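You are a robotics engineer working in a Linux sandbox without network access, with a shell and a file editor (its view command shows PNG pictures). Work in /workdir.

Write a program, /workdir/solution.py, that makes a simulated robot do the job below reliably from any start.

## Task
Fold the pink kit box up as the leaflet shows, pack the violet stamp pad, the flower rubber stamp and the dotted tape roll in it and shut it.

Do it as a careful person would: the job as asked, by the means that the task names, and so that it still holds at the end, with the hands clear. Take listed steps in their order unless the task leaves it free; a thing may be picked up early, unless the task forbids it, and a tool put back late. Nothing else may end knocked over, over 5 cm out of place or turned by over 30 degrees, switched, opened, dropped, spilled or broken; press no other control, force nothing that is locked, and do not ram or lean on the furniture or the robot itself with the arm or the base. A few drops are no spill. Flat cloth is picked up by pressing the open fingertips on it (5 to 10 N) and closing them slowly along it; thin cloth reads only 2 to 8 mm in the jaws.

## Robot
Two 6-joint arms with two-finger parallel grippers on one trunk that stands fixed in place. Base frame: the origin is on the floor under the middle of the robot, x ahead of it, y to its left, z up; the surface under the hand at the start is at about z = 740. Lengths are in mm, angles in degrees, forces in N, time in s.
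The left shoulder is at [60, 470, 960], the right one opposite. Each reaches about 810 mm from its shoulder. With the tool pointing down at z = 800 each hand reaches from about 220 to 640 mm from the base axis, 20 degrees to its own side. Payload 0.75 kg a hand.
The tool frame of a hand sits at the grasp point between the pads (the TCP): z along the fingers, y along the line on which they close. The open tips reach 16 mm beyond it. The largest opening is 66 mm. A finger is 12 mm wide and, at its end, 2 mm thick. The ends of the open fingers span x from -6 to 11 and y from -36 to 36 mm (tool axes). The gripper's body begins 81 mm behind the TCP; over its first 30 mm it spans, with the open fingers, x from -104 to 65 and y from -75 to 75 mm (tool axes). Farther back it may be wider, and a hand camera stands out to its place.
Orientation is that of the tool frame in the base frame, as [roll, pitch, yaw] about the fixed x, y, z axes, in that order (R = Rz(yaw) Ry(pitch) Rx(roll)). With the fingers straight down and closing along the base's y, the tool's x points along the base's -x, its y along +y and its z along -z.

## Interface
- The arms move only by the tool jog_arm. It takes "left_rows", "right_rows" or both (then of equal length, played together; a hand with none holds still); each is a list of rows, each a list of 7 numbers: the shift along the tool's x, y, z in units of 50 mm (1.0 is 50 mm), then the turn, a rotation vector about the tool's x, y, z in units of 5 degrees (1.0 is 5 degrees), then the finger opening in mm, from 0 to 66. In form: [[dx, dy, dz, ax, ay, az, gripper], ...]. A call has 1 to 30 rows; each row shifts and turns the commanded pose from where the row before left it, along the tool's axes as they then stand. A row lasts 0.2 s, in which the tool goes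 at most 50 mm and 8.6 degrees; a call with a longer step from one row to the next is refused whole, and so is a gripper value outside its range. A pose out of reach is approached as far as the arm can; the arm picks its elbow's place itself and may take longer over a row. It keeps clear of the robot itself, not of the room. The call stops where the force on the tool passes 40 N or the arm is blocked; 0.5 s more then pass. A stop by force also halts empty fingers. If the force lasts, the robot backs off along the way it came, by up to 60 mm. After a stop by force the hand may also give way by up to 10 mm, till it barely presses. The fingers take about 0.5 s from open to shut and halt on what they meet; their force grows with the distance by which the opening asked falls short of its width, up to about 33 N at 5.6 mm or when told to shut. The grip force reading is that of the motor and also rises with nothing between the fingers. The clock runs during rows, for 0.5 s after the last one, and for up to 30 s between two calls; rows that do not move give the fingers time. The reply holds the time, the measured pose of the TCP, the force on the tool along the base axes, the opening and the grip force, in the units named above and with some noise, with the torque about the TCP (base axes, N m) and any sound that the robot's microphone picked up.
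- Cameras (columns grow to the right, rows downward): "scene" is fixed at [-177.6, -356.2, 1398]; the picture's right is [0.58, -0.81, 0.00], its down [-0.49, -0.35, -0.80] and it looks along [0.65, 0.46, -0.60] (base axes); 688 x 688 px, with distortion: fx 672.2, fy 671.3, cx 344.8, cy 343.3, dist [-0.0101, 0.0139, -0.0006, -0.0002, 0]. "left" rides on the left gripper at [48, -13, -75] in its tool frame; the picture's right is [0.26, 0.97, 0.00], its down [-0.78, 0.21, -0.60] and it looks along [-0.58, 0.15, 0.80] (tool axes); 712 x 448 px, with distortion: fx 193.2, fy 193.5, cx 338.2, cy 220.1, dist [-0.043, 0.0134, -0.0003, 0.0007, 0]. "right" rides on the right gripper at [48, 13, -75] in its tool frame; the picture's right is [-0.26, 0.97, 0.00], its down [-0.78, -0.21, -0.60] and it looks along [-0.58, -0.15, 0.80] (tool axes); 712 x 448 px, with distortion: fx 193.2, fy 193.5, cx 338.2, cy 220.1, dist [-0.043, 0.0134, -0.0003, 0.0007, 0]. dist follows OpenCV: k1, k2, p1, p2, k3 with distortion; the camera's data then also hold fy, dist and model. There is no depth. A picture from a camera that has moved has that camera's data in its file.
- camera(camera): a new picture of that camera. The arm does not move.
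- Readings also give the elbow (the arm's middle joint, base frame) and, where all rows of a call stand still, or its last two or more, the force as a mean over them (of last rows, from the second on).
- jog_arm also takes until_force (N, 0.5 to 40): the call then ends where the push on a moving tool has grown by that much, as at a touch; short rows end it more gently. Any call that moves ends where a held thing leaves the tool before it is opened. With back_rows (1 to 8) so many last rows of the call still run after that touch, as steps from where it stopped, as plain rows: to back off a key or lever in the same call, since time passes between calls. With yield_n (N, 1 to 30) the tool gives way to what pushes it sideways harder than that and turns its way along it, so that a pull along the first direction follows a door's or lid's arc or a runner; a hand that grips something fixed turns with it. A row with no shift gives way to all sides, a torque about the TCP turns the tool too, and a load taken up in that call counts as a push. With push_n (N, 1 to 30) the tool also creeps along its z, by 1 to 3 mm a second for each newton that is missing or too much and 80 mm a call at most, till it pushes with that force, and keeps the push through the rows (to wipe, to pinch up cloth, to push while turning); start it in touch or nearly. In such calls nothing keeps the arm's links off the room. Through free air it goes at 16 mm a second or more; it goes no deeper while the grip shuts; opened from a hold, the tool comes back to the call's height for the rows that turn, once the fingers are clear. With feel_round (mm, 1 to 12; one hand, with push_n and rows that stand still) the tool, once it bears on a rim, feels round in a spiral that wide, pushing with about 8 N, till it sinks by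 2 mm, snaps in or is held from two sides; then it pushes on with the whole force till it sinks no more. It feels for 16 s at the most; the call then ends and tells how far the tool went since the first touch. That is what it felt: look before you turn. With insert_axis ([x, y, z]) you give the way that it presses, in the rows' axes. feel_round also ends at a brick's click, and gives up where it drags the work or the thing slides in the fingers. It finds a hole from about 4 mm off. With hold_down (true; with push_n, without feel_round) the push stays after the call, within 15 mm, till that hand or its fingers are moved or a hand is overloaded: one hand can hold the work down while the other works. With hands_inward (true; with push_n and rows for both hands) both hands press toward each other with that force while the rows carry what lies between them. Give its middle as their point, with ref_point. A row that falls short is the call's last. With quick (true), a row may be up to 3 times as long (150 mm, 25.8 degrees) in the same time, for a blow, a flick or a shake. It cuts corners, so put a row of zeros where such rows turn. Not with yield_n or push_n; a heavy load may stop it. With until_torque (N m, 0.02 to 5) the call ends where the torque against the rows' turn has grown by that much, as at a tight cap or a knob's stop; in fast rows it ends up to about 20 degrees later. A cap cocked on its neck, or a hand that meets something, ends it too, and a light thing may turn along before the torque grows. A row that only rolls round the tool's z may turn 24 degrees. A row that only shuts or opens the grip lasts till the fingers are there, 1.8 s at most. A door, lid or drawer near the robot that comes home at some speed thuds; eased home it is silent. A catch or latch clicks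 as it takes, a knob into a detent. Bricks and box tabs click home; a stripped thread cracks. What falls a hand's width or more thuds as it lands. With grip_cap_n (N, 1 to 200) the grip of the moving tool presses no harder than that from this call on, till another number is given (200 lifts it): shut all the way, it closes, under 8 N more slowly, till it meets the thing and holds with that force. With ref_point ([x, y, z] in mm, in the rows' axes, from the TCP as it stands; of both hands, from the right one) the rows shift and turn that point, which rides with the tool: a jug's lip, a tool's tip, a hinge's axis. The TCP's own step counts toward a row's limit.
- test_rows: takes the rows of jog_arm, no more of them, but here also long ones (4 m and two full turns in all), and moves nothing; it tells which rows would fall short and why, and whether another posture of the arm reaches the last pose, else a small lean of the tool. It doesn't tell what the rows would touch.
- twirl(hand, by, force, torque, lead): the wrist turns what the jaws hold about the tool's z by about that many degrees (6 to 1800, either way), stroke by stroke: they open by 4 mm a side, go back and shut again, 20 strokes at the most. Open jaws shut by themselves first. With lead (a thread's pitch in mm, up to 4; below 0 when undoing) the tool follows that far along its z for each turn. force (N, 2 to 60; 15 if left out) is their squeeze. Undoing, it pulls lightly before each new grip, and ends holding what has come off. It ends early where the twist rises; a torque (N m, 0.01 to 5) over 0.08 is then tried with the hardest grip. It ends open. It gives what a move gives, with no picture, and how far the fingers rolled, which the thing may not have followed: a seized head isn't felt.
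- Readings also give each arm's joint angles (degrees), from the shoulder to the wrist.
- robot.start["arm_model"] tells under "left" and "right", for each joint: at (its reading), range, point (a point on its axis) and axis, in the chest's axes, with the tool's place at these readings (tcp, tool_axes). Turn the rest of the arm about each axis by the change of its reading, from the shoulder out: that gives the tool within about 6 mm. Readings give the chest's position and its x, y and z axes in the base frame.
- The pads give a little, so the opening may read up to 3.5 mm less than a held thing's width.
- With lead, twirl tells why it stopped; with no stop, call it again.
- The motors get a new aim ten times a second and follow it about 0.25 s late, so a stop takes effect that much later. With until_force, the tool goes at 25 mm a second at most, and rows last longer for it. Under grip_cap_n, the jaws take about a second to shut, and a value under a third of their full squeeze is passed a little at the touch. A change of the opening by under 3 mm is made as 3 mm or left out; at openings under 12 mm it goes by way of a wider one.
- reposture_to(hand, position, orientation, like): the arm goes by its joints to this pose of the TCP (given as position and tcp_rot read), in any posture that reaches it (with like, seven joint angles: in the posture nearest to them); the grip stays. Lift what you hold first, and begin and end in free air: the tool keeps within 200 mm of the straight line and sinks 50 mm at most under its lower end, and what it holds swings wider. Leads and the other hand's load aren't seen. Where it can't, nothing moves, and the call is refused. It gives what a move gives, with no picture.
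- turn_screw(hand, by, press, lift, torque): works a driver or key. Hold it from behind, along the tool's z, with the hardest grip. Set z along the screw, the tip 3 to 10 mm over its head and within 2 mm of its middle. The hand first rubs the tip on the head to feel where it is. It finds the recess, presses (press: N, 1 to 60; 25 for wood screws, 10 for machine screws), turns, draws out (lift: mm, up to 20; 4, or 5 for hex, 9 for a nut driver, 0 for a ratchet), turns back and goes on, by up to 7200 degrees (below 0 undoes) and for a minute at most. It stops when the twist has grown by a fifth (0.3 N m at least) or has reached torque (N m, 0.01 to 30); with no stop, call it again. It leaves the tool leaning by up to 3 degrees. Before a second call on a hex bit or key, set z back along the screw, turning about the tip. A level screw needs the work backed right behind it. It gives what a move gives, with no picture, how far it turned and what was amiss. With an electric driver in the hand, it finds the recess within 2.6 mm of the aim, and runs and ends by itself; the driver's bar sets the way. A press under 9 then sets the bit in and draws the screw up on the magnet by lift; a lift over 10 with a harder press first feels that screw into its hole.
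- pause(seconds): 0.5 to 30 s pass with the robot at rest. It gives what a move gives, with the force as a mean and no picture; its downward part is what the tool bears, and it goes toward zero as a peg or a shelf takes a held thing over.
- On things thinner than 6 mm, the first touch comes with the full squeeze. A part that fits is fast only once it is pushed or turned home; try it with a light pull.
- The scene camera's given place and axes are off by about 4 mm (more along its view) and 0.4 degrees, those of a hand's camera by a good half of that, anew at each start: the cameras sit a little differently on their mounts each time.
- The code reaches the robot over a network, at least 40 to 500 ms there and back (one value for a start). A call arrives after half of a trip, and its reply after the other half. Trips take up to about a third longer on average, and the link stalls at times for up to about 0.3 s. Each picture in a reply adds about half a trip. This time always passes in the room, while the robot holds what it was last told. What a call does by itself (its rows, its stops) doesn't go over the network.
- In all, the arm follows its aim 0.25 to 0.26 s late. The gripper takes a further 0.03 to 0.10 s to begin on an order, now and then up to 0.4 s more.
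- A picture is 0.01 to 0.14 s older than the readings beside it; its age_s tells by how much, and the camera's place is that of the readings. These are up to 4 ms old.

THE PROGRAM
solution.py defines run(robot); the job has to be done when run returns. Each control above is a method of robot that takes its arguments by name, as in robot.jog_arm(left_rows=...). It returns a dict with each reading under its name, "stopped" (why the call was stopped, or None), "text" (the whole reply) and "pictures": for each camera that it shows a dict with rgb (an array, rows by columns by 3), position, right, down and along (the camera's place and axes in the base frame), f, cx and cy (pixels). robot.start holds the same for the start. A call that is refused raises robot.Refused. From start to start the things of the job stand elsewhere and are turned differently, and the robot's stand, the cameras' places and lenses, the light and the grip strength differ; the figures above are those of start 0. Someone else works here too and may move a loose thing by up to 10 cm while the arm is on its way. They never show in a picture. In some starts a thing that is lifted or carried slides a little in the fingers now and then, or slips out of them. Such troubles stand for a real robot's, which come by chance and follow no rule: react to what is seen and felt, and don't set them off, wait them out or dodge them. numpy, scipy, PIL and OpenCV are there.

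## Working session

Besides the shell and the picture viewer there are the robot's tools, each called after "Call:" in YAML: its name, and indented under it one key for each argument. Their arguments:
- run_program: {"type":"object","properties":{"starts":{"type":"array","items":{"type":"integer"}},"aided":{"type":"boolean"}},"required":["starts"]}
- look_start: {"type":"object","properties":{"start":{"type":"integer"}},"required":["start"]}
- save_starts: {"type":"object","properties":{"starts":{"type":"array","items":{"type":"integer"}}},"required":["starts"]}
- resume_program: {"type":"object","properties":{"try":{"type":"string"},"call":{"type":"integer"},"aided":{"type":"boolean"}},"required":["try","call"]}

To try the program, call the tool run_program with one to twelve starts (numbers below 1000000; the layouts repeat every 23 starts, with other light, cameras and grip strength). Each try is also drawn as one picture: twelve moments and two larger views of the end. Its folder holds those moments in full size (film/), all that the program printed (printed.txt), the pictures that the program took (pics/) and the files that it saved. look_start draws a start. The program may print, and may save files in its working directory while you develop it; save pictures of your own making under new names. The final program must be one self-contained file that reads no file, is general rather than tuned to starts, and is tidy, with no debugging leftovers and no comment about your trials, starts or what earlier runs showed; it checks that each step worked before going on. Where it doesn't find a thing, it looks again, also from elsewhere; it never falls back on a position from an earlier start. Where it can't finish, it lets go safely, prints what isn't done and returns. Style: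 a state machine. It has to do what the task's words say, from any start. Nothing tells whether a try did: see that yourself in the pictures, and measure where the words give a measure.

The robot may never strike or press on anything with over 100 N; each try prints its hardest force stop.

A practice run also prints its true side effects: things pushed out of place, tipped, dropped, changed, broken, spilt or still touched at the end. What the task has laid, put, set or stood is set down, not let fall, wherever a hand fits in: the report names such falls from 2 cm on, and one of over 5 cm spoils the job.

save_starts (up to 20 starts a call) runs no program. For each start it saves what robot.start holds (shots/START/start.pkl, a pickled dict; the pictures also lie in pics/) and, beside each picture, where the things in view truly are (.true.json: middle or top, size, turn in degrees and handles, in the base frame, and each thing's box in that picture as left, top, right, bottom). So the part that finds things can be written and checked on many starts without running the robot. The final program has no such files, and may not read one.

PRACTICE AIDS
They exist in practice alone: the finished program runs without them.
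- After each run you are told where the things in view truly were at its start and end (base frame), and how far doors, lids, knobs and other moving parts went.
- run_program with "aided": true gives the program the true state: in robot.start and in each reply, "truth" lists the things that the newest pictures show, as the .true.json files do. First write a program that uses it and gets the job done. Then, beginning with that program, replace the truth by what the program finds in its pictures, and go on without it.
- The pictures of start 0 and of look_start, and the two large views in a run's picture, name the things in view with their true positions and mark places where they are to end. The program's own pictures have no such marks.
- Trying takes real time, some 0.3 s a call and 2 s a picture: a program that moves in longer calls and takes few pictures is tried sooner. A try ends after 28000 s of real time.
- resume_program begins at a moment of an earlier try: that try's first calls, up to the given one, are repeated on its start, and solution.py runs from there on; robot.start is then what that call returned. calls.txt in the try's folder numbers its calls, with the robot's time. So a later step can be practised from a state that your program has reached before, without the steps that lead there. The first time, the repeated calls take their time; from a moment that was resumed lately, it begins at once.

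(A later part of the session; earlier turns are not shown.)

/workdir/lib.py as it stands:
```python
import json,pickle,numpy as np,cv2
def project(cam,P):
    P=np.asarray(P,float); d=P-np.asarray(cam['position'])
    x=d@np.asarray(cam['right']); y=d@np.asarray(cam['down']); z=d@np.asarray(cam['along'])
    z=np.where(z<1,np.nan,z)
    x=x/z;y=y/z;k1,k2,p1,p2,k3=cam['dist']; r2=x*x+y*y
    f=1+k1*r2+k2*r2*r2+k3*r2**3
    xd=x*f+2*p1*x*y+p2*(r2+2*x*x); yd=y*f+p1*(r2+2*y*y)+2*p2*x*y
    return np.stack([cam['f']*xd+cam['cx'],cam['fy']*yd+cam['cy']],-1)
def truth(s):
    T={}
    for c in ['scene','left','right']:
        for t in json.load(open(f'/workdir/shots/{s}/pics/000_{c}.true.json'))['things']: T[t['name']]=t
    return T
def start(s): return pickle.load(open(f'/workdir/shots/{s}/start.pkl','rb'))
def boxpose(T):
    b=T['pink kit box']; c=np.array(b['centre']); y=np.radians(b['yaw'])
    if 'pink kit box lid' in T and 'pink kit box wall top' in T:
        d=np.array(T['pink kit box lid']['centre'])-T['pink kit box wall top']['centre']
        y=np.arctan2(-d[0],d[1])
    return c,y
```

Call:
run_program:
  starts: [14]
  aided: true

```text
start 14: the program ran to its end; ended at 38 s after 40 calls; force stops 0; side effects: none; picture: runs/003_start14/film.png
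truly, at the start (base frame, mm): pink kit box middle [384.0, 52.0, 741.0], turned 2.0 degrees; violet stamp pad middle [471.0, -300.0, 748.0], turned -111.0 degrees; pink kit box inside top [384.0, 54.0, 743.0], turned 2.0 degrees; flower rubber stamp middle [364.0, -185.0, 749.0], turned 26.0 degrees; dotted tape roll middle [495.0, -175.0, 749.0], turned -4.0 degrees; pink kit box left side middle [268.0, 48.0, 741.0], turned to 0.0 degrees (shut 90.0, open 0.0); pink kit box left back ear middle [265.0, 144.0, 741.0], turned to 0.0 degrees (shut 90.0, open 0.0); pink kit box back wall middle [381.0, 148.0, 741.0], turned to -0.0 degrees (shut 90.0, open 0.0); pink kit box inner wall middle [390.0, -99.0, 741.0], turned to -0.0 degrees (shut 90.0, open 0.0); pink kit box left front ear middle [272.0, -49.0, 741.0], turned to -0.0 degrees (shut 90.0, open 0.0); pink kit box wall top middle [389.0, -72.0, 741.0], turned to -0.0 degrees (shut 90.0, open 0.0); pink kit box left lid wing middle [272.0, 239.0, 741.0], turned to 0.0 degrees (shut 90.0, open 0.0); pink kit box front wall middle [388.0, -44.0, 741.0], turned to -0.0 degrees (shut 90.0, open 0.0); pink kit box lid middle [378.0, 239.0, 741.0], turned to -0.0 degrees (shut 90.0, open 0.0); pink kit box right side middle [500.0, 56.0, 741.0], turned to 0.0 degrees (shut 90.0, open 0.0); pink kit box right back ear middle [497.0, 152.0, 741.0], turned to 0.0 degrees (shut 90.0, open 0.0)
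truly, at the end (base frame, mm): pink kit box middle [384.0, 52.0, 741.0], turned 2.0 degrees; violet stamp pad middle [471.0, -300.0, 748.0], turned -111.0 degrees; pink kit box inside top [384.0, 54.0, 743.0], turned 2.0 degrees; flower rubber stamp middle [364.0, -185.0, 749.0], turned 26.0 degrees; dotted tape roll middle [495.0, -175.0, 749.0], turned -4.0 degrees; pink kit box left side middle [268.0, 48.0, 741.0], turned to 0.0 degrees (shut 90.0, open 0.0); pink kit box left back ear middle [265.0, 144.0, 741.0], turned to 0.0 degrees (shut 90.0, open 0.0); pink kit box back wall middle [381.0, 148.0, 741.0], turned to -0.0 degrees (shut 90.0, open 0.0); pink kit box inner wall middle [390.0, -99.0, 741.0], turned to -0.0 degrees (shut 90.0, open 0.0); pink kit box left front ear middle [272.0, -49.0, 741.0], turned to -0.0 degrees (shut 90.0, open 0.0); pink kit box wall top middle [389.0, -72.0, 741.0], turned to -0.0 degrees (shut 90.0, open 0.0); pink kit box left lid wing middle [272.0, 239.0, 741.0], turned to 0.0 degrees (shut 90.0, open 0.0); pink kit box front wall middle [388.0, -44.0, 741.0], turned to -0.0 degrees (shut 90.0, open 0.0); pink kit box lid middle [378.0, 239.0, 741.0], turned to -0.0 degrees (shut 90.0, open 0.0); pink kit box right side middle [500.0, 56.0, 741.0], turned to 0.0 degrees (shut 90.0, open 0.0); pink kit box right back ear middle [497.0, 152.0, 741.0], turned to 0.0 degrees (shut 90.0, open 0.0)
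truly, parts that move: pink kit box left side turns from 90 (shut) to 0 (open) degrees: 0 at the start, 0 to 0 on the way, 0 at the end; pink kit box left back ear turns from 90 (shut) to 0 (open) degrees: 0 at the start, 0 to 0 on the way, 0 at the end; pink kit box back wall turns from 90 (shut) to 0 (open) degrees: -0 at the start, -0 to -0 on the way, -0 at the end; pink kit box inner wall turns from 90 (shut) to 0 (open) degrees: -0 at the start, -0 to -0 on the way, -0 at the end; pink kit box left front ear turns from 90 (shut) to 0 (open) degrees: -0 at the start, -0 to -0 on the way, -0 at the end; pink kit box wall top turns from 90 (shut) to 0 (open) degrees: -0 at the start, -0 to -0 on the way, -0 at the end; pink kit box left lid wing turns from 90 (shut) to 0 (open) degrees: 0 at the start, 0 to 0 on the way, 0 at the end; pink kit box front wall turns from 90 (shut) to 0 (open) degrees: -0 at the start, -0 to -0 on the way, -0 at the end
shut_open': [90.0, 0.0]}, {'name': 'pink kit box left lid wing', 'centre': [272.0, 239.0, 741.0], 'handles': [[257.0, 249.0, 741.0]], 'moves': 'turns', 'axis': [-0.03, 1.0, 0.0], 'pivot': [291.0, 236.0, 741.0], 'now': 0.0, 'shut_open': [90.0, 0.0]}, {'name': 'pink kit box wall top', 'centre': [389.0, -72.0, 741.0], 'moves': 'turns', 'axis': [-1.0, -0.03, 0.0], 'pivot': [389.0, -68.0, 741.0], 'now': -0.0, 'shut_open': [90.0, 0.0]}, {'name': 'pink kit box front wall', 'centre': [388.0, -44.0, 741.0], 'moves': 'turns', 'axis': [-1.0, -0.03, 0.0], 'pivot': [387.0, -20.0, 741.0], 'now': -0.0, 'shut_open': [90.0, 0.0]}, {'name': 'pink kit box lid', 'centre': [378.0, 239.0, 741.0], 'moves': 'turns', 'axis': [1.0, 0.03, 0.0], 'pivot': [380.0, 173.0, 741.0], 'now': -0.0, 'shut_open': [90.0, 0.0]}, {'name': 'pink kit box right side',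 'centre': [500.0, 56.0, 741.0], 'moves': 'turns', 'axis': [0.03, -1.0, 0.0], 'pivot': [476.0, 55.0, 741.0], 'now': 0.0, 'shut_open': [90.0, 0.0]}, {'name': 'pink kit box right back ear', 'centre': [497.0, 152.0, 741.0], 'handles': [[492.0, 173.0, 741.0]], 'moves': 'turns', 'axis': [1.0, 0.03, 0.0], 'pivot': [499.0, 124.0, 741.0], 'now': 0.0, 'shut_open': [90.0, 0.0]}]
shut 35.0 [280.5, 79.1, 1044.7] [178.7, -0.6, -179.9] [-4.2, 7.8, -3.7] 0.0 None [] 16
time: 37.4
left_position: [280.5, 78.8, 1044.9]
left_tcp_rot: [178.7, -0.6, 180.0]
left_ft_force: [-2.7, 8.1, -3.3]
left_mean force: [-3.69, 7.84, -3.73]
left_wrist_torque: [-0.09, 0.01, -0.11]
left_gripper_width: 0.0
left_gripper_force: 25.8
left_joint angles: [60.6, 19.1, 0.0, 66.9, -0.1, 95.3, 60.6]
left_elbow: [136.1, 334.9, 1224.0]
right_position: [360.8, -209.5, 1051.3]
right_tcp_rot: [-179.5, -0.7, -179.9]
right_ft_force: [-0.4, 1.1, -0.2]
right_mean force: [-0.06, -0.01, 0.01]
right_wrist_torque: [-0.04, 0.01, -0.02]
right_gripper_width: 65.9
right_gripper_force: 0.0
right_joint angles: [40.8, 8.1, 0.0, 81.4, 0.1, 91.4, 40.7]
right_elbow: [137.2, -404.0, 1249.1]
chest position: [-0.0, 0.0, 959.8]
chest axes: [[1.0, 0.0, 0.0], [0.0, 1.0, 0.0], [0.0, 0.0, 1.0]] ['stopped', 'text', 'time', 'left_position', 'left_tcp_rot', 'left_ft_force', 'left_mean force', 'left_wrist_torque', 'left_gripper_width', 'left_gripper_force', 'left_joint angles', 'left_elbow', 'right_position', 'right_tcp_rot', 'right_ft_force', 'right_mean force', 'right_wrist_torque', 'right_gripper_width', 'right_gripper_force', 'right_joint angles', 'right_elbow', 'chest position', 'chest axes', 'truth', 'pictures']
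```

```bash
cd /workdir; ls -R runs/003_start14 | head -40; cut -c1-400 runs/003_start14/printed.txt | head -90; head -8 runs/003_start14/calls.txt
```

```text
runs/003_start14:
calls.txt
film
film.png
pics
printed.txt
solution.py

runs/003_start14/film:
00_0s.png
01_6s.png
02_6s.png
03_11s.png
04_17s.png
05_23s.png
06_23s.png
07_28s.png
08_34s.png
09_36s.png
10_36s.png
11_38s.png

runs/003_start14/pics:
000_left.json
000_left.png
000_right.json
000_right.png
000_scene.json
000_scene.png
041_left.json
041_left.png
044_left.json
044_left.png
045_scene.json
045_scene.png
/workdir/runs/003_start14 ['.link', 'solution.py', 'printed.txt', 'pics'] 3.13.15 (main, Aug  5 2026, 12:25:43) [GCC 15.3.0]
['Refused', 'start']
True
zero 0.9 [279.0, 76.6, 1044.1] [178.7, -0.8, 179.8] [-4.1, 6.0, -3.9] 65.9 None [] 16
time: 0.9
left_position: [279.0, 76.6, 1044.1]
left_tcp_rot: [178.7, -0.8, 179.8]
left_ft_force: [-4.1, 6.0, -3.9]
left_mean force: [-3.1, 5.67, -2.74]
left_wrist_torque: [-0.1, -0.07, -0.03]
left_gripper_width: 65.9
left_gripper_force: 0.0
left_joint angles: [60.9, 19.5, 0.0, 66.5, 0.1, 95.5, 60.7]
left_elbow: [136.0, 333.0, 1222.9]
right_position: [360.6, -209.8, 1051.2]
right_tcp_rot: [-179.3, -0.8, -179.9]
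right_ft_force: [-0.4, -0.7, -0.5]
right_mean force: [-0.37, -0.28, 0.07]
right_wrist_torque: [-0.14, 0.08, -0.01]
right_gripper_width: 65.9
right_gripper_force: 0.0
right_joint angles: [40.9, 8.1, 0.0, 81.4, 0.0, 91.5, 40.7]
right_elbow: [137.2, -404.0, 1249.1]
left joints allow a turn about the tool's z of: [230.0, -110.0]
chest position: [-0.0, 0.0, 959.8]
chest axes: [[1.0, 0.0, 0.0], [0.0, 1.0, 0.0], [0.0, 0.0, 1.0]]
['stopped', 'text', 'time', 'left_position', 'left_tcp_rot', 'left_ft_force', 'left_mean force', 'left_wrist_torque', 'left_gripper_width', 'left_gripper_force', 'left_joint angles', 'left_elbow', 'right_position', 'right_tcp_rot', 'right_ft_force', 'right_mean force', 'right_wrist_torque', 'right_gripper_width', 'right_gripper_force', 'right_joint angles', 'right_elbow', "left joints allow a turn
0.5520367622375488
zero 1.8 [279.0, 76.6, 1044.2] [178.7, -0.8, 179.8] [-2.8, 6.3, -2.9] 65.9 None [] 16
down100 3.3 [279.8, 76.0, 951.3] [179.5, -0.3, 179.9] [1.0, -1.7, 3.3] 65.9 None [] 16
zero 4.3 [279.8, 76.0, 950.8] [179.5, -0.3, 179.9] [0.7, -1.4, 3.2] 65.9 None [] 16
up100 5.8 [279.0, 76.1, 1035.1] [177.8, -1.3, 179.8] [-1.1, 1.6, -4.5] 65.9 None [] 16
zero 6.7 [278.8, 76.3, 1037.0] [177.9, -1.2, 179.8] [-1.1, 2.2, -4.9] 65.9 None [] 16
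down2 7.7 [279.2, 75.8, 1037.1] [178.1, -1.1, 179.8] [2.5, -4.7, -0.9] 65.9 None [] 16
down2 8.6 [280.0, 74.6, 1036.8] [178.5, -0.9, 179.8] [7.1, -12.1, 3.6] 65.9 None [] 16
down2 9.6 [280.2, 74.5, 1034.6] [178.5, -0.9, 179.8] [6.8, -12.1, 4.1] 65.9 None [] 16
down2 10.5 [280.1, 74.3, 1032.0] [178.5, -0.9, 179.8] [6.4, -11.4, 4.3] 65.9 None [] 16
down2 11.4 [279.8, 74.3, 1031.0] [178.5, -0.9, 179.8] [6.2, -11.4, 3.6] 65.9 None [] 16
down2 12.4 [279.9, 74.6, 1028.6] [178.4, -0.9, 179.8] [5.9, -11.4, 2.3] 65.9 None [] 16
down2 13.3 [279.9, 74.6, 1025.8] [178.4, -0.9, 179.9] [6.4, -12.7, 4.1] 65.9 None [] 16
down2 14.3 [279.9, 74.8, 1023.9] [178.4, -0.9, 179.9] [6.7, -12.9, 3.0] 65.9 None [] 16
up2 15.2 [279.3, 75.9, 1023.9] [178.2, -1.1, 179.9] [1.6, -2.5, -2.3] 65.9 None [] 16
up2 16.2 [278.9, 77.0, 1024.5] [178.0, -1.2, 179.9] [-0.9, 1.2, -5.1] 65.9 None [] 16
up2 17.1 [278.6, 77.1, 1026.2] [177.9, -1.3, 179.9] [0.1, 3.1, -4.6] 65.9 None [] 16
up2 18.0 [278.7, 76.8, 1029.3] [178.0, -1.2, 179.9] [-2.1, 3.6, -5.3] 65.9 None [] 16
up2 19.0 [278.9, 76.5, 1031.9] [178.1, -1.1, 179.9] [-3.0, 4.4, -5.8] 65.9 None [] 16
up2 19.9 [278.8, 77.0, 1033.6] [178.0, -1.2, 179.9] [-1.7, 3.8, -5.4] 65.9 None [] 16
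up2 20.9 [278.7, 76.9, 1036.4] [178.1, -1.1, 179.9] [-3.3, 4.6, -5.6] 65.9 None [] 16
up2 21.8 [278.3, 77.1, 1037.4] [178.0, -1.2, 179.9] [-2.1, 4.2, -4.7] 65.9 None [] 16
y2 22.8 [278.7, 76.7, 1038.1] [178.1, -1.1, 179.9] [0.3, -2.4, -2.8] 65.9 None [] 16
y2 23.7 [278.5, 77.5, 1039.8] [178.4, -0.9, 179.9] [6.7, -12.0, 3.8] 65.9 None [] 16
y2 24.6 [278.6, 79.1, 1040.2] [178.4, -1.0, 179.9] [6.7, -12.6, 4.6] 65.9 None [] 16
y2 25.6 [277.7, 80.4, 1039.9] [178.4, -0.9, 179.9] [6.4, -12.9, 4.0] 65.9 None [] 16
y2 26.5 [277.9, 82.6, 1039.9] [178.5, -0.9, 179.9] [5.3, -11.9, 4.2] 65.9 None [] 16
y2 27.5 [278.0, 84.7, 1040.4] [178.5, -0.9, 179.9] [6.0, -12.3, 3.8] 65.9 None [] 16
-y2 28.4 [278.1, 85.2, 1040.3] [178.5, -0.9, 179.9] [-0.4, 0.0, -2.4] 65.9 None [] 16
-y2 29.3 [277.9, 85.3, 1041.5] [178.4, -1.0, 179.9] [-4.1, 7.3, -5.5] 65.9 None [] 16
-y2 30.3 [278.7, 84.2, 1044.6] [178.8, -0.7, 179.9] [-6.5, 9.9, -5.5] 65.9 None [] 16
-y2 31.2 [279.3, 83.3, 1045.2] [178.8, -0.7, 179.9] [-6.0, 10.7, -5.8] 65.9 None [] 16
-y2 32.1 [279.9, 81.9, 1044.5] [178.8, -0.8, -180.0] [-5.9, 10.8, -5.2] 65.9 None [] 16
-y2 33.1 [279.9, 79.7, 1044.5] [178.8, -0.8, -180.0] [-6.3, 10.4, -5.6] 65.9 None [] 16
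{'stopped': None, 'text': 'left hand would fall short: row 1 (row 1: the arm is stretched; short by 311.0 mm and 0.0 degrees; no clear posture reaches the last pose from here)', 'left hand would fall short': 'row 1 (row 1: the arm is stretched; short by 311.0 mm and 0.0 degrees; no clear posture reaches the last pose from here)', 'truth': [{'name': 'pink kit box', 'centre': [384.0, 52.0, 741.0], '
taken ['stopped', 'text', 'taken', 'truth', 'pictures'] 0.6328723430633545
[{'name': 'pink kit box', 'centre': [384.0, 52.0, 741.0], 'size': [183.0, 143.0, 3.0], 'yaw': 2.0, 'tilt': 0, 'foot_top_z': [740.0, 743.0]}, {'name': 'violet stamp pad', 'centre': [471.0, -300.0, 748.0], 'size': [70.0, 46.0, 17.0], 'yaw': -111.0, 'tilt': 0, 'foot_top_z': [740.0, 757.0]}, {'name': 'pink kit box inside', 'top': [384.0, 54.0, 743.0], 'size': [156.0, 106.0], 'yaw': 2.0}, {'name': 'flo
shut 35.0 [280.5, 79.1, 1044.7] [178.7, -0.6, -179.9] [-4.2, 7.8, -3.7] 0.0 None [] 16
time: 37.4
left_position: [280.5, 78.8, 1044.9]
left_tcp_rot: [178.7, -0.6, 180.0]
left_ft_force: [-2.7, 8.1, -3.3]
left_mean force: [-3.69, 7.84, -3.73]
left_wrist_torque: [-0.09, 0.01, -0.11]
left_gripper_width: 0.0
left_gripper_force: 25.8
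left_joint angles: [60.6, 19.1, 0.0, 66.9, -0.1, 95.3, 60.6]
left_elbow: [136.1, 334.9, 1224.0]
right_position: [360.8, -209.5, 1051.3]
right_tcp_rot: [-179.5, -0.7, -179.9]
right_ft_force: [-0.4, 1.1, -0.2]
right_mean force: [-0.06, -0.01, 0.01]
right_wrist_torque: [-0.04, 0.01, -0.02]
right_gripper_width: 65.9
right_gripper_force: 0.0
right_joint angles: [40.8, 8.1, 0.0, 81.4, 0.1, 91.4, 40.7]
right_elbow: [137.2, -404.0, 1249.1]
chest position: [-0.0, 0.0, 959.8]
chest axes: [[1.0, 0.0, 0.0], [0.0, 1.0, 0.0], [0.0, 0.0, 1.0]] ['stopped', 'text', 'time', 'left_position', 'left_tcp_rot', 'left_ft_force', 'left_mean force', 'left_wrist_torque', 'left_gripper_width', 'left_gripper_force', 'left_joint angles', 'left_elbow', 'right_position', 'right_tcp_rot', 'right_ft_force', 'right_mean force', 'right_wrist_torque', 'right_gripper_width', 'right_gripper_force'
1 0.9 s jog_arm
2 1.8 s jog_arm
3 3.3 s jog_arm
4 4.3 s jog_arm
5 5.8 s jog_arm
6 6.7 s jog_arm
7 7.7 s jog_arm
8 8.6 s jog_arm
```

View /workdir/runs/003_start14/film.png

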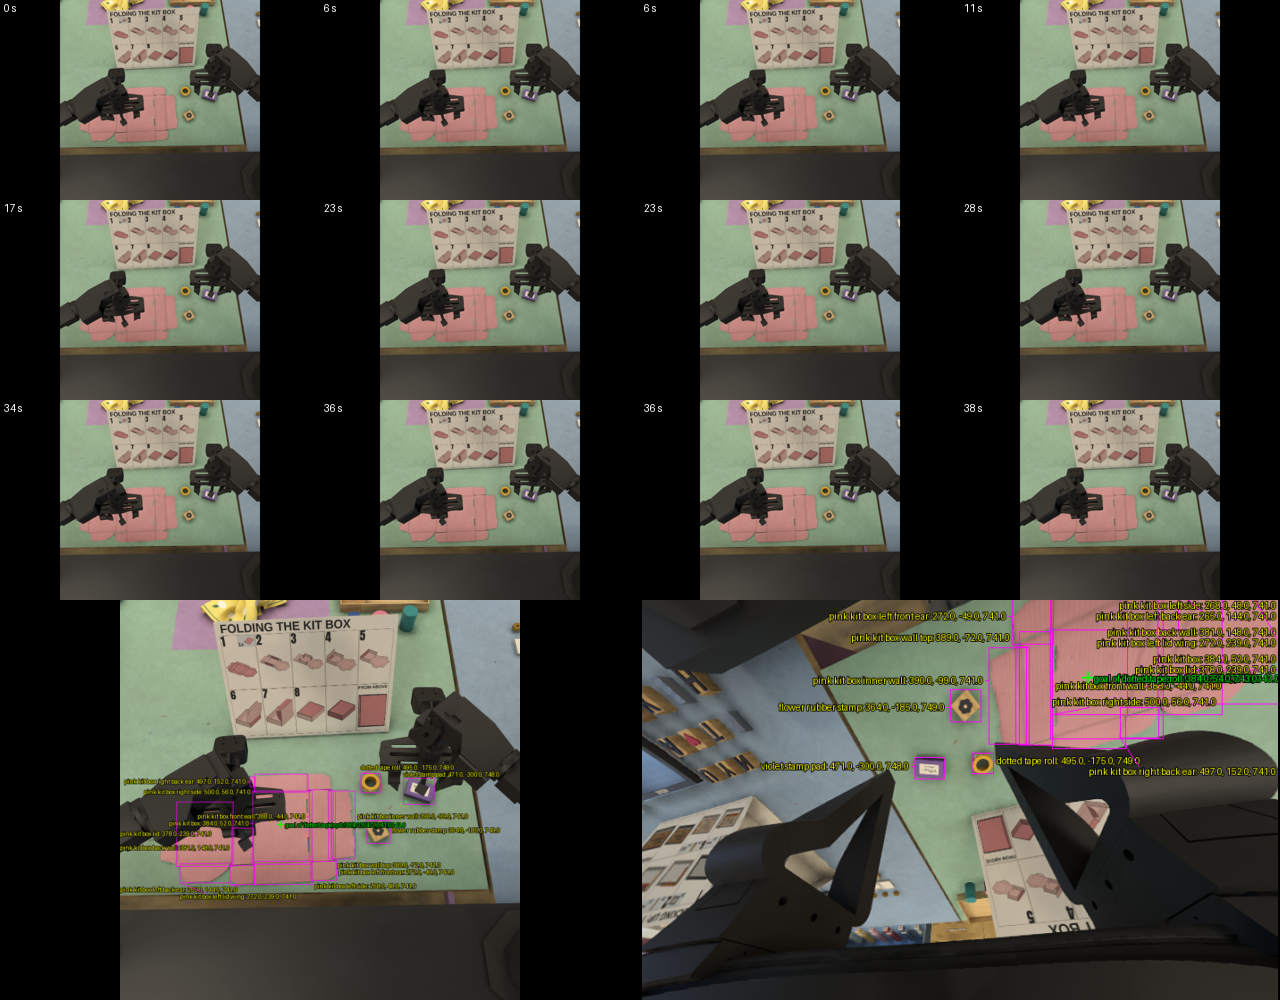

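```bash
cd /workdir; python3 -c "
import cv2,numpy as np
a=cv2.imread('runs/003_start14/pics/041_left.png');b=cv2.imread('runs/003_start14/pics/044_left.png')
m=np.vstack([a,b]); m=(255*(m/255.)**0.6).astype(np.uint8)
cv2.imwrite('tmp/v.png',cv2.resize(m,None,fx=1.6,fy=1.6,interpolation=cv2.INTER_CUBIC))
"; cat runs/003_start14/pics/044_left.json
```

```text
{"position": [232.9, 64.9, 1120.5], "right": [-0.2572, 0.9661, 0.0244], "down": [0.7812, 0.193, 0.5936], "along": [0.5687, 0.1718, -0.8044], "f": 193.2, "cx": 338.2, "cy": 220.1, "fy": 193.5, "dist": [-0.043, 0.0134, -0.0003, 0.0007, 0], "model": "radial", "age_s": 0.046}
```

View /workdir/tmp/v.png

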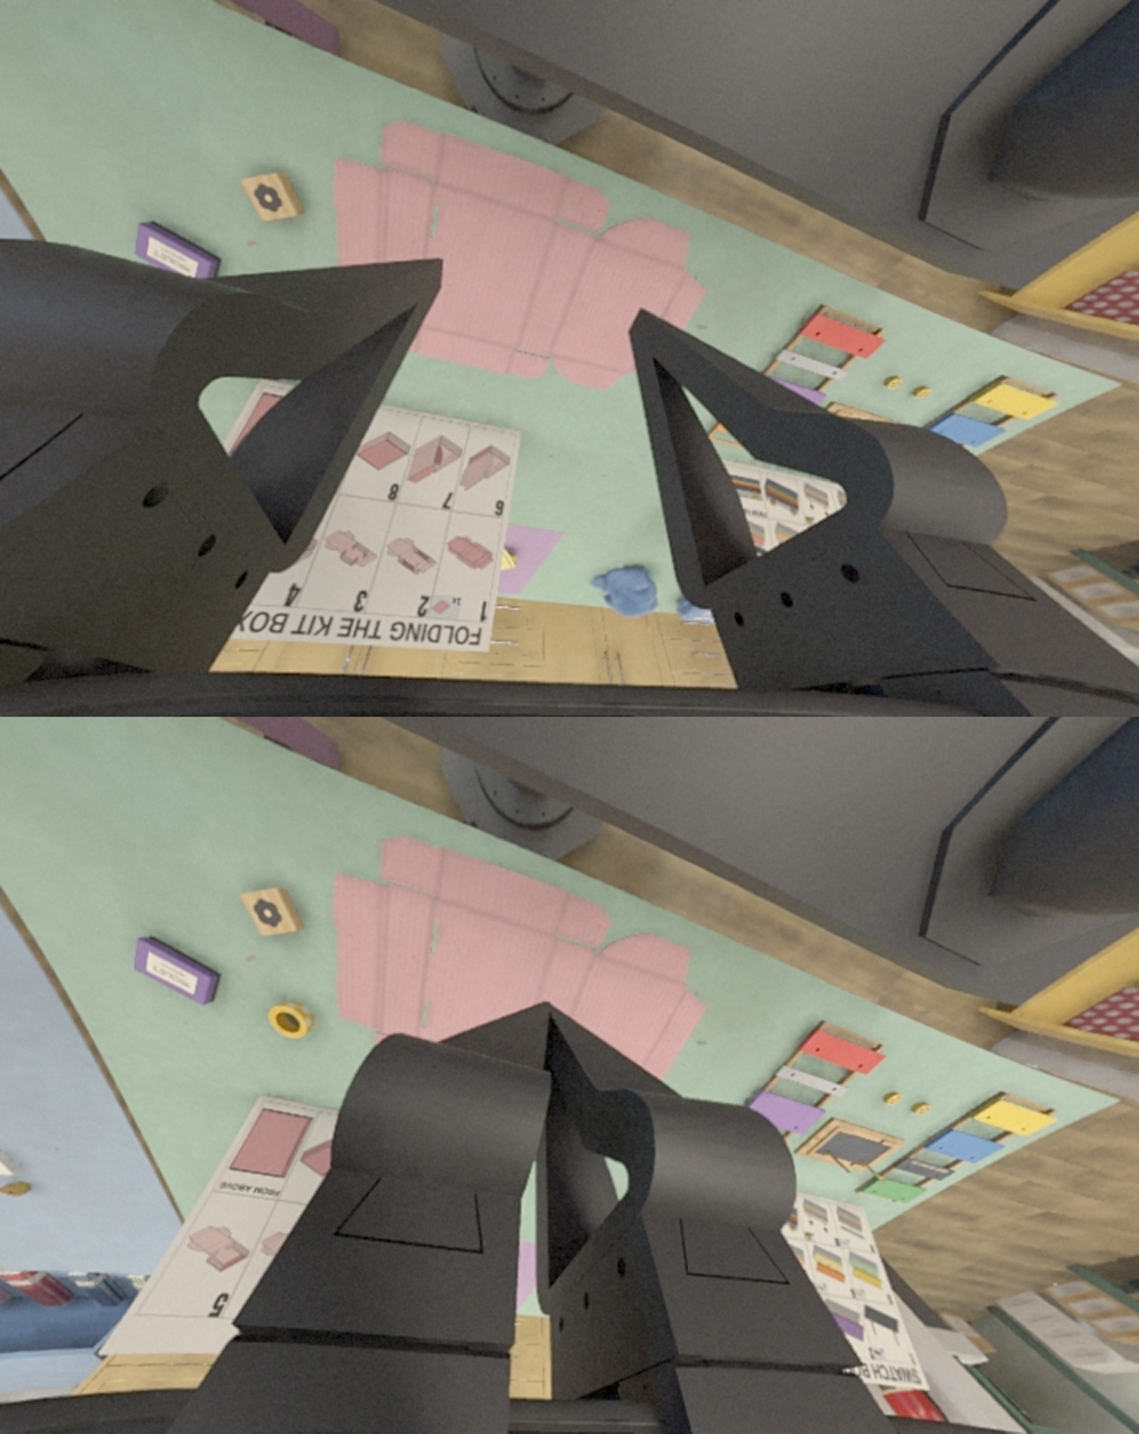

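```bash
mkdir -p /workdir/dev; cd /workdir; cat > dev/kin.py <<'E'
import numpy as np, cv2, pickle
from scipy.spatial.transform import Rotation as Rot
rad=np.radians; deg=np.degrees
def rv(v): return cv2.Rodrigues(np.asarray(v,float))[0]
def logr(R): return Rot.from_matrix(R).as_rotvec()
def Rx(a): c,s=np.cos(a),np.sin(a); return np.array([[1,0,0],[0,c,-s],[0,s,c]])
def Ry(a): c,s=np.cos(a),np.sin(a); return np.array([[c,0,s],[0,1,0],[-s,0,c]])
def Rz(a): c,s=np.cos(a),np.sin(a); return np.array([[c,-s,0],[s,c,0],[0,0,1]])
def unit(v): v=np.asarray(v,float); return v/np.linalg.norm(v)
def pose(R=np.eye(3),p=(0,0,0)):
    T=np.eye(4); T[:3,:3]=R; T[:3,3]=p; return T
def inv(T): return pose(T[:3,:3].T,-T[:3,:3].T@T[:3,3])
def app(T,P): return np.asarray(P,float)@T[:3,:3].T+T[:3,3]
def frame(z,y):
    z=unit(z); y=np.asarray(y,float); y=unit(y-z*(y@z)); return np.stack([np.cross(y,z),y,z],1)
UP=np.array([59.55,300.]); FORE=300.; HAND=199.7
LIM=rad([[-175,175],[-104,70],[2,178],[-175,175],[-105,126],[-175,175]])
TOOL0=np.array([[0,0,1.],[0,1,0],[-1,0,0]])
def shoulder(side): return np.array([60.,470. if side=='left' else -470.,960.])
def fk(side,q,full=False):
    s=-1 if side=='left' else 1
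    p0=shoulder(side); R0=Rz(s*q[0]); R1=R0@Ry(q[1]); p2=p0+R1@[UP[0],0,UP[1]]
    R2=R1@Ry(q[2]-np.pi/2); p4=p2+R2[:,0]*FORE; R3=R2@Rx(s*q[3]); R4=R3@Ry(q[4]); R5=R4@Rx(s*q[5])
    T=pose(R5@TOOL0,p4+R5[:,0]*HAND)
    if not full: return T
    return T,np.array([p0,p0,p2,p4,p4,p4]),np.array([[0,0,s],R0[:,1],R0[:,1],s*R2[:,0],R3[:,1],s*R4[:,0]])
def jac(side,q):
    T,P,A=fk(side,q,True); return np.vstack([np.cross(A,T[:3,3]-P).T,A.T])
def ik_all(side,T):
    s=-1 if side=='left' else 1
    w=T[:3,3]-T[:3,2]*HAND-shoulder(side); r=np.hypot(w[0],w[1]); d=np.hypot(r,w[2]); L=np.hypot(*UP)
    c=(L*L+d*d-FORE**2)/(2*L*d)
    if abs(c)>=1: return []
    el=np.arctan2(w[2],r)+np.arccos(c); q1=np.arctan2(UP[1],UP[0])-el
    f=np.arctan2(L*np.sin(el)-w[2],r-L*np.cos(el)); q2=f-q1+np.pi/2; yaw=np.arctan2(w[1],w[0])
    M=(Rz(yaw)@Ry(f)).T@T[:3,:3]@TOOL0.T; out=[]
    for g in (1,-1):
        b=g*np.arccos(np.clip(M[0,0],-1,1)); a=np.arctan2(g*M[1,0],-g*M[2,0]); c=np.arctan2(g*M[0,1],g*M[0,2])
        out.append(np.array([s*yaw,q1,q2,s*a,b,s*c]))
    return out
def ik(side,T,near=None,margin=0):
    S=[q for q in ik_all(side,T) if np.all(q>LIM[:,0]+margin) and np.all(q<LIM[:,1]-margin)]
    if not S: return None
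    if near is None: return S[0]
    return min(S,key=lambda q:np.abs(q-near).sum())
def read_pose(r,side): return pose(Rot.from_euler('xyz',r[side+'_tcp_rot'],degrees=True).as_matrix(),r[side+'_position'])
def read_q(r,side): return rad(np.array(r[side+'_joint angles'])[[0,1,3,4,5,6]])
def cam_pose(c):
    U,_,V=np.linalg.svd(np.stack([c['right'],c['down'],c['along']],1)); return pose(U@V,c['position'])
def lerp(A,B,t): return pose(A[:3,:3]@rv(t*logr(A[:3,:3].T@B[:3,:3])),A[:3,3]+t*(B[:3,3]-A[:3,3]))
E
cat > tmp/e.py <<'E'
import sys; sys.path[:0]=['/workdir','/workdir/dev']
from lib import start
from kin import *
C={'left':[],'right':[]}
for s in range(0,40):
    st=start(s)
    for side in ['left','right']:
        T=read_pose(st,side); q=read_q(st,side); F=fk(side,q)
        D=inv(T)@F
        if s<4: print(side,np.round(D[:3,3],1),np.round(deg(logr(D[:3,:3])),2),np.round(deg(ik(side,T,q)-q),2))
        X=inv(T)@cam_pose(st['pictures'][side]); C[side].append(np.r_[X[:3,3],deg(logr(X[:3,:3]))])
for k in C: print(k,np.mean(C[k],0),np.std(C[k],0))
E
python3 tmp/e.py
```

```text
left [0.4 0.3 0.3] [-0.06  0.16 -0.03] [ 0.03 -0.02 -0.03 -0.05 -0.11  0.01]
right [0.1 0.1 0. ] [-0.03  0.03  0.  ] [ 0.01  0.   -0.01 -0.04  0.01  0.  ]
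left [ 0.  -0.3 -0. ] [ 0.05 -0.06  0.09] [-0.03  0.01 -0.01  0.02  0.08  0.06]
right [ 0.1 -0.3  0.4] [ 0.05  0.08 -0.09] [ 0.02 -0.01 -0.06 -0.02 -0.03  0.12]
left [-0.   0.4  0.4] [-0.02  0.14 -0.01] [ 0.07 -0.01 -0.07 -0.09 -0.02  0.06]
right [0.4 0.3 0.3] [-0.05  0.16 -0.  ] [-0.01 -0.03 -0.01 -0.1  -0.08 -0.02]
left [ 0.1  0.  -0.3] [ 0.01 -0.03  0.09] [-0.01  0.04  0.02  0.01 -0.03  0.08]
right [0.1 0.  0.1] [ 0.02  0.09 -0.09] [ 0.01 -0.04  0.03 -0.07 -0.05  0.1 ]
left [ 47.64591691 -12.57894795 -75.621421   -31.14581546 -23.98221021
  72.4228711 ] [0.56103905 0.54642647 0.20738963 0.0532528  0.06208303 0.05487361]
right [ 47.67583783  12.65179503 -74.85190126 -25.66662688 -33.36856929
 100.78243145] [0.26850333 0.27110754 0.13730984 0.05470529 0.0661718  0.0549015 ]
```

```bash
cd /workdir; cat > dev/rob.py <<'E'
from kin import *
class Bot:
    def __init__(s,robot,cmd=None):
        s.robot=robot; s.r=robot.start; s.log=[]
        s.cmd=cmd or {h:read_pose(s.r,h) for h in ('left','right')}
        s.grip={h:float(np.clip(s.r[h+'_gripper_width'],0,66)) for h in s.cmd}
        s.truth={}
    def read(s,h): return read_pose(s.r,h)
    def q(s,h): return read_q(s.r,h)
    def note(s,r,tag=''):
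        s.r=r; s.log.append(dict(tag=tag,cmd={h:T.copy() for h,T in s.cmd.items()},r={k:v for k,v in r.items() if k not in('text',)}))
    def play(s,paths,grips={},**kw):
        n=max(len(p) for p in paths.values()); rows={}
        for h,P in paths.items():
            P=list(P)+[P[-1]]*(n-len(P)); g=grips.get(h,s.grip[h]); g=np.broadcast_to(g,n); R=[]; T=s.cmd[h]
            for X,gg in zip(P,g):
                D=inv(T)@X; R.append([*map(float,D[:3,3]/50),*map(float,deg(logr(D[:3,:3]))/5),float(gg)]); T=X
            rows[h]=(R,P,g)
        for i in range(0,n,30):
            r=s.robot.jog_arm(**{h+'_rows':v[0][i:i+30] for h,v in rows.items()},**kw)
            for h,v in rows.items():
                j=min(n,i+30)-1; s.cmd[h]=v[1][j]; s.grip[h]=float(v[2][j])
                if r['stopped']: s.cmd[h]=read_pose(r,h)
            s.note(r)
            if r['stopped']: print('STOPPED',r['stopped']); break
        return r
    def seg(s,A,B,step=25,turn=7):
        n=int(np.ceil(max(np.linalg.norm(A[:3,3]-B[:3,3])/step,deg(np.linalg.norm(logr(A[:3,:3].T@B[:3,:3])))/turn,1)))
        return [lerp(A,B,(i+1)/n) for i in range(n)]
    def go(s,goals,grips={},step=25,**kw):
        paths={}
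        for h,G in goals.items():
            G=G if isinstance(G,list) else [G]; P=[]; A=s.cmd[h]
            for B in G: P+=s.seg(A,B,step); A=B
            paths[h]=P
        return s.play(paths,grips,**kw)
    def goq(s,h,T,**kw):
        q0=ik(h,s.cmd[h],s.q(h)); q1=ik(h,T,q0); n=max(1,int(np.ceil(np.abs(q1-q0).max()/rad(3))))
        return s.play({h:[fk(h,q0+(q1-q0)*(i+1)/n) for i in range(n)]},**kw)
    def cam(s,c,tag=''):
        r=s.robot.camera(camera=c); p=r['pictures'][c]
        for t in r.get('truth',[]): s.truth[t['name'].replace('pink kit box ','')]=t
        s.log.append(dict(tag=tag,cam=c,pic=p,truth=r.get('truth'),r={k:v for k,v in s.r.items() if k not in('text','pictures')},cmd={h:T.copy() for h,T in s.cmd.items()}))
        return p
    def save(s,name='log.pkl'): pickle.dump(s.log,open(name,'wb'))
def tool(p,az,tilt,roll):
    """z leans by tilt from straight down toward azimuth az; roll 0: tool x points back-down."""
    return pose(Rz(rad(az))@Ry(rad(90-tilt))@Rx(rad(roll))@TOOL0,p)
E
cat > solution.py <<'E'
import sys; sys.path.insert(0,'/workdir/dev')
from rob import *
def run(robot):
    b=Bot(robot); b.cam('scene')
    c=np.array(b.truth['pink kit box']['centre'])
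    rng=np.random.default_rng(1)
    park={'left':tool([280,400,1020],-20,0,0),'right':tool([280,-400,1020],20,0,0)}
    b.go(park)
    for h in ['left','right']:
        n=0
        while n<22:
            p=c+[rng.uniform(-110,40),rng.uniform(-100,150),rng.uniform(130,200)]
            sh=shoulder(h); az=deg(np.arctan2(p[1]-sh[1],p[0]-sh[0]))
            T=tool(p,az+rng.uniform(-50,50),rng.uniform(0,45),rng.uniform(-70,70))
            q=ik(h,T,b.q(h),rad(5))
            if q is None or q[4]<rad(20) or p[0]<280 or abs(q[3])>1.5: continue
            b.goq(h,T); b.cam(h,'cal'); n+=1
        b.goq(h,park[h])
    b.save()
E
```

```text
(no output)
```

Call:
run_program:
  starts: [14,4]
  aided: true

```text
start 14: the program ran to its end; ended at 267 s after 104 calls; force stops 0; side effects: none; picture: runs/004_start14/film.png
truly, at the start (base frame, mm): pink kit box middle [384.0, 52.0, 741.0], turned 2.0 degrees; violet stamp pad middle [471.0, -300.0, 748.0], turned -111.0 degrees; pink kit box inside top [384.0, 54.0, 743.0], turned 2.0 degrees; flower rubber stamp middle [364.0, -185.0, 749.0], turned 26.0 degrees; dotted tape roll middle [495.0, -175.0, 749.0], turned -4.0 degrees; pink kit box left side middle [268.0, 48.0, 741.0], turned to 0.0 degrees (shut 90.0, open 0.0); pink kit box left back ear middle [265.0, 144.0, 741.0], turned to 0.0 degrees (shut 90.0, open 0.0); pink kit box back wall middle [381.0, 148.0, 741.0], turned to -0.0 degrees (shut 90.0, open 0.0); pink kit box inner wall middle [390.0, -99.0, 741.0], turned to -0.0 degrees (shut 90.0, open 0.0); pink kit box left front ear middle [272.0, -49.0, 741.0], turned to -0.0 degrees (shut 90.0, open 0.0); pink kit box wall top middle [389.0, -72.0, 741.0], turned to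 -0.0 degrees (shut 90.0, open 0.0); pink kit box left lid wing middle [272.0, 239.0, 741.0], turned to 0.0 degrees (shut 90.0, open 0.0); pink kit box front wall middle [388.0, -44.0, 741.0], turned to -0.0 degrees (shut 90.0, open 0.0); pink kit box lid middle [378.0, 239.0, 741.0], turned to -0.0 degrees (shut 90.0, open 0.0); pink kit box right side middle [500.0, 56.0, 741.0], turned to 0.0 degrees (shut 90.0, open 0.0); pink kit box right back ear middle [497.0, 152.0, 741.0], turned to 0.0 degrees (shut 90.0, open 0.0)
truly, at the end (base frame, mm): pink kit box middle [384.0, 52.0, 741.0], turned 2.0 degrees; violet stamp pad middle [471.0, -300.0, 748.0], turned -111.0 degrees; pink kit box inside top [384.0, 54.0, 743.0], turned 2.0 degrees; flower rubber stamp middle [364.0, -185.0, 749.0], turned 26.0 degrees; dotted tape roll middle [495.0, -175.0, 749.0], turned -4.0 degrees; pink kit box lid flap middle [375.0, 326.0, 741.0], turned to 0.0 degrees (shut 90.0, open 0.0); pink kit box left lid wing middle [272.0, 239.0, 741.0], turned to 0.0 degrees (shut 90.0, open 0.0); spine bar middle [351.0, 580.0, 751.0], turned -90.0 degrees; pink kit box lid middle [378.0, 239.0, 741.0], turned to -0.0 degrees (shut 90.0, open 0.0); purple swatch pad middle [419.0, 580.0, 752.0], turned -90.0 degrees; slatted paper rest middle [410.0, 580.0, 744.0], turned -90.0 degrees; pink kit box left back ear middle [265.0, 144.0, 741.0], turned to 0.0 degrees (shut 90.0, open 0.0); pink kit box right lid wing middle [483.0, 246.0, 741.0], turned to 0.0 degrees (shut 90.0, open 0.0); pink kit box back wall middle [381.0, 148.0, 741.0], turned to -0.0 degrees (shut 90.0, open 0.0); spacing quad middle [243.0, -679.0, 749.0], turned -90.0 degrees; orange swatch pad middle [497.0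, 580.0, 752.0], turned -90.0 degrees
truly, parts that move: pink kit box left side turns from 90 (shut) to 0 (open) degrees: 0 at the start, 0 to 0 on the way, 0 at the end; pink kit box left back ear turns from 90 (shut) to 0 (open) degrees: 0 at the start, 0 to 0 on the way, 0 at the end; pink kit box back wall turns from 90 (shut) to 0 (open) degrees: -0 at the start, -0 to -0 on the way, -0 at the end; pink kit box inner wall turns from 90 (shut) to 0 (open) degrees: -0 at the start, -0 to -0 on the way, -0 at the end; pink kit box left front ear turns from 90 (shut) to 0 (open) degrees: -0 at the start, -0 to -0 on the way, -0 at the end; pink kit box wall top turns from 90 (shut) to 0 (open) degrees: -0 at the start, -0 to -0 on the way, -0 at the end; pink kit box left lid wing turns from 90 (shut) to 0 (open) degrees: 0 at the start, 0 to 0 on the way, 0 at the end; pink kit box front wall turns from 90 (shut) to 0 (open) degrees: -0 at the start, -0 to -0 on the way, -0 at the end

start 4: the program ran to its end; ended at 287 s after 102 calls; force stops 0; side effects: none; picture: runs/004_start4/film.png
truly, at the start (base frame, mm): pink kit box middle [392.0, 9.0, 741.0], turned -3.0 degrees; violet stamp pad middle [444.0, -259.0, 748.0], turned 48.0 degrees; pink kit box inside top [392.0, 10.0, 743.0], turned -3.0 degrees; flower rubber stamp middle [455.0, -347.0, 749.0], turned 93.0 degrees; dotted tape roll middle [534.0, -282.0, 749.0], turned 161.0 degrees; pink kit box inner wall middle [385.0, -143.0, 741.0], turned to -0.0 degrees (shut 90.0, open 0.0); pink kit box left side middle [276.0, 14.0, 741.0], turned to 0.0 degrees (shut 90.0, open 0.0); pink kit box back wall middle [396.0, 105.0, 741.0], turned to -0.0 degrees (shut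 90.0, open 0.0); pink kit box wall top middle [387.0, -115.0, 741.0], turned to -0.0 degrees (shut 90.0, open 0.0); pink kit box left back ear middle [280.0, 109.0, 741.0], turned to 0.0 degrees (shut 90.0, open 0.0); pink kit box front wall middle [388.0, -87.0, 741.0], turned to -0.0 degrees (shut 90.0, open 0.0); pink kit box left front ear middle [272.0, -84.0, 741.0], turned to -0.0 degrees (shut 90.0, open 0.0); pink kit box right side middle [508.0, 4.0, 741.0], turned to 0.0 degrees (shut 90.0, open 0.0); pink kit box right back ear middle [512.0, 99.0, 741.0], turned to 0.0 degrees (shut 90.0, open 0.0); pink kit box lid middle [400.0, 196.0, 741.0], turned to -0.0 degrees (shut 90.0, open 0.0); pink kit box left lid wing middle [295.0, 203.0, 741.0], turned to 0.0 degrees (shut 90.0, open 0.0)
truly, at the end (base frame, mm): pink kit box middle [392.0, 9.0, 741.0], turned -3.0 degrees; violet stamp pad middle [444.0, -259.0, 748.0], turned 48.0 degrees; pink kit box inside top [392.0, 10.0, 743.0], turned -3.0 degrees; flower rubber stamp middle [455.0, -347.0, 749.0], turned 93.0 degrees; dotted tape roll middle [534.0, -282.0, 749.0], turned 161.0 degrees; red swatch pad middle [295.0, 530.0, 752.0], turned -90.0 degrees; spine bar middle [351.0, 530.0, 751.0], turned -90.0 degrees; pink kit box lid flap middle [404.0, 282.0, 741.0], turned to 0.0 degrees (shut 90.0, open 0.0); purple swatch pad middle [419.0, 530.0, 752.0], turned -90.0 degrees; slatted paper rest middle [410.0, 530.0, 744.0], turned -90.0 degrees; pink kit box left lid wing middle [295.0, 203.0, 741.0], turned to 0.0 degrees (shut 90.0, open 0.0); pink kit box lid middle [400.0, 196.0, 741.0], turned to -0.0 degrees (shut 90.0, open 0.0); orange swatch pad middle [497.0, 530.0, 752.0],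 turned -90.0 degrees; pink kit box inner wall middle [385.0, -143.0, 741.0], turned to -0.0 degrees (shut 90.0, open 0.0); pink kit box left back ear middle [280.0, 109.0, 741.0], turned to 0.0 degrees (shut 90.0, open 0.0); pink kit box wall top middle [387.0, -115.0, 741.0], turned to -0.0 degrees (shut 90.0, open 0.0)
truly, parts that move: pink kit box inner wall turns from 90 (shut) to 0 (open) degrees: -0 at the start, -0 to -0 on the way, -0 at the end; pink kit box left side turns from 90 (shut) to 0 (open) degrees: 0 at the start, 0 to 0 on the way, 0 at the end; pink kit box back wall turns from 90 (shut) to 0 (open) degrees: -0 at the start, -0 to -0 on the way, -0 at the end; pink kit box wall top turns from 90 (shut) to 0 (open) degrees: -0 at the start, -0 to -0 on the way, -0 at the end; pink kit box left back ear turns from 90 (shut) to 0 (open) degrees: 0 at the start, 0 to 0 on the way, 0 at the end; pink kit box front wall turns from 90 (shut) to 0 (open) degrees: -0 at the start, -0 to -0 on the way, -0 at the end; pink kit box left front ear turns from 90 (shut) to 0 (open) degrees: -0 at the start, -0 to -0 on the way, -0 at the end; pink kit box right side turns from 90 (shut) to 0 (open) degrees: 0 at the start, 0 to 0 on the way, 0 at the end
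```

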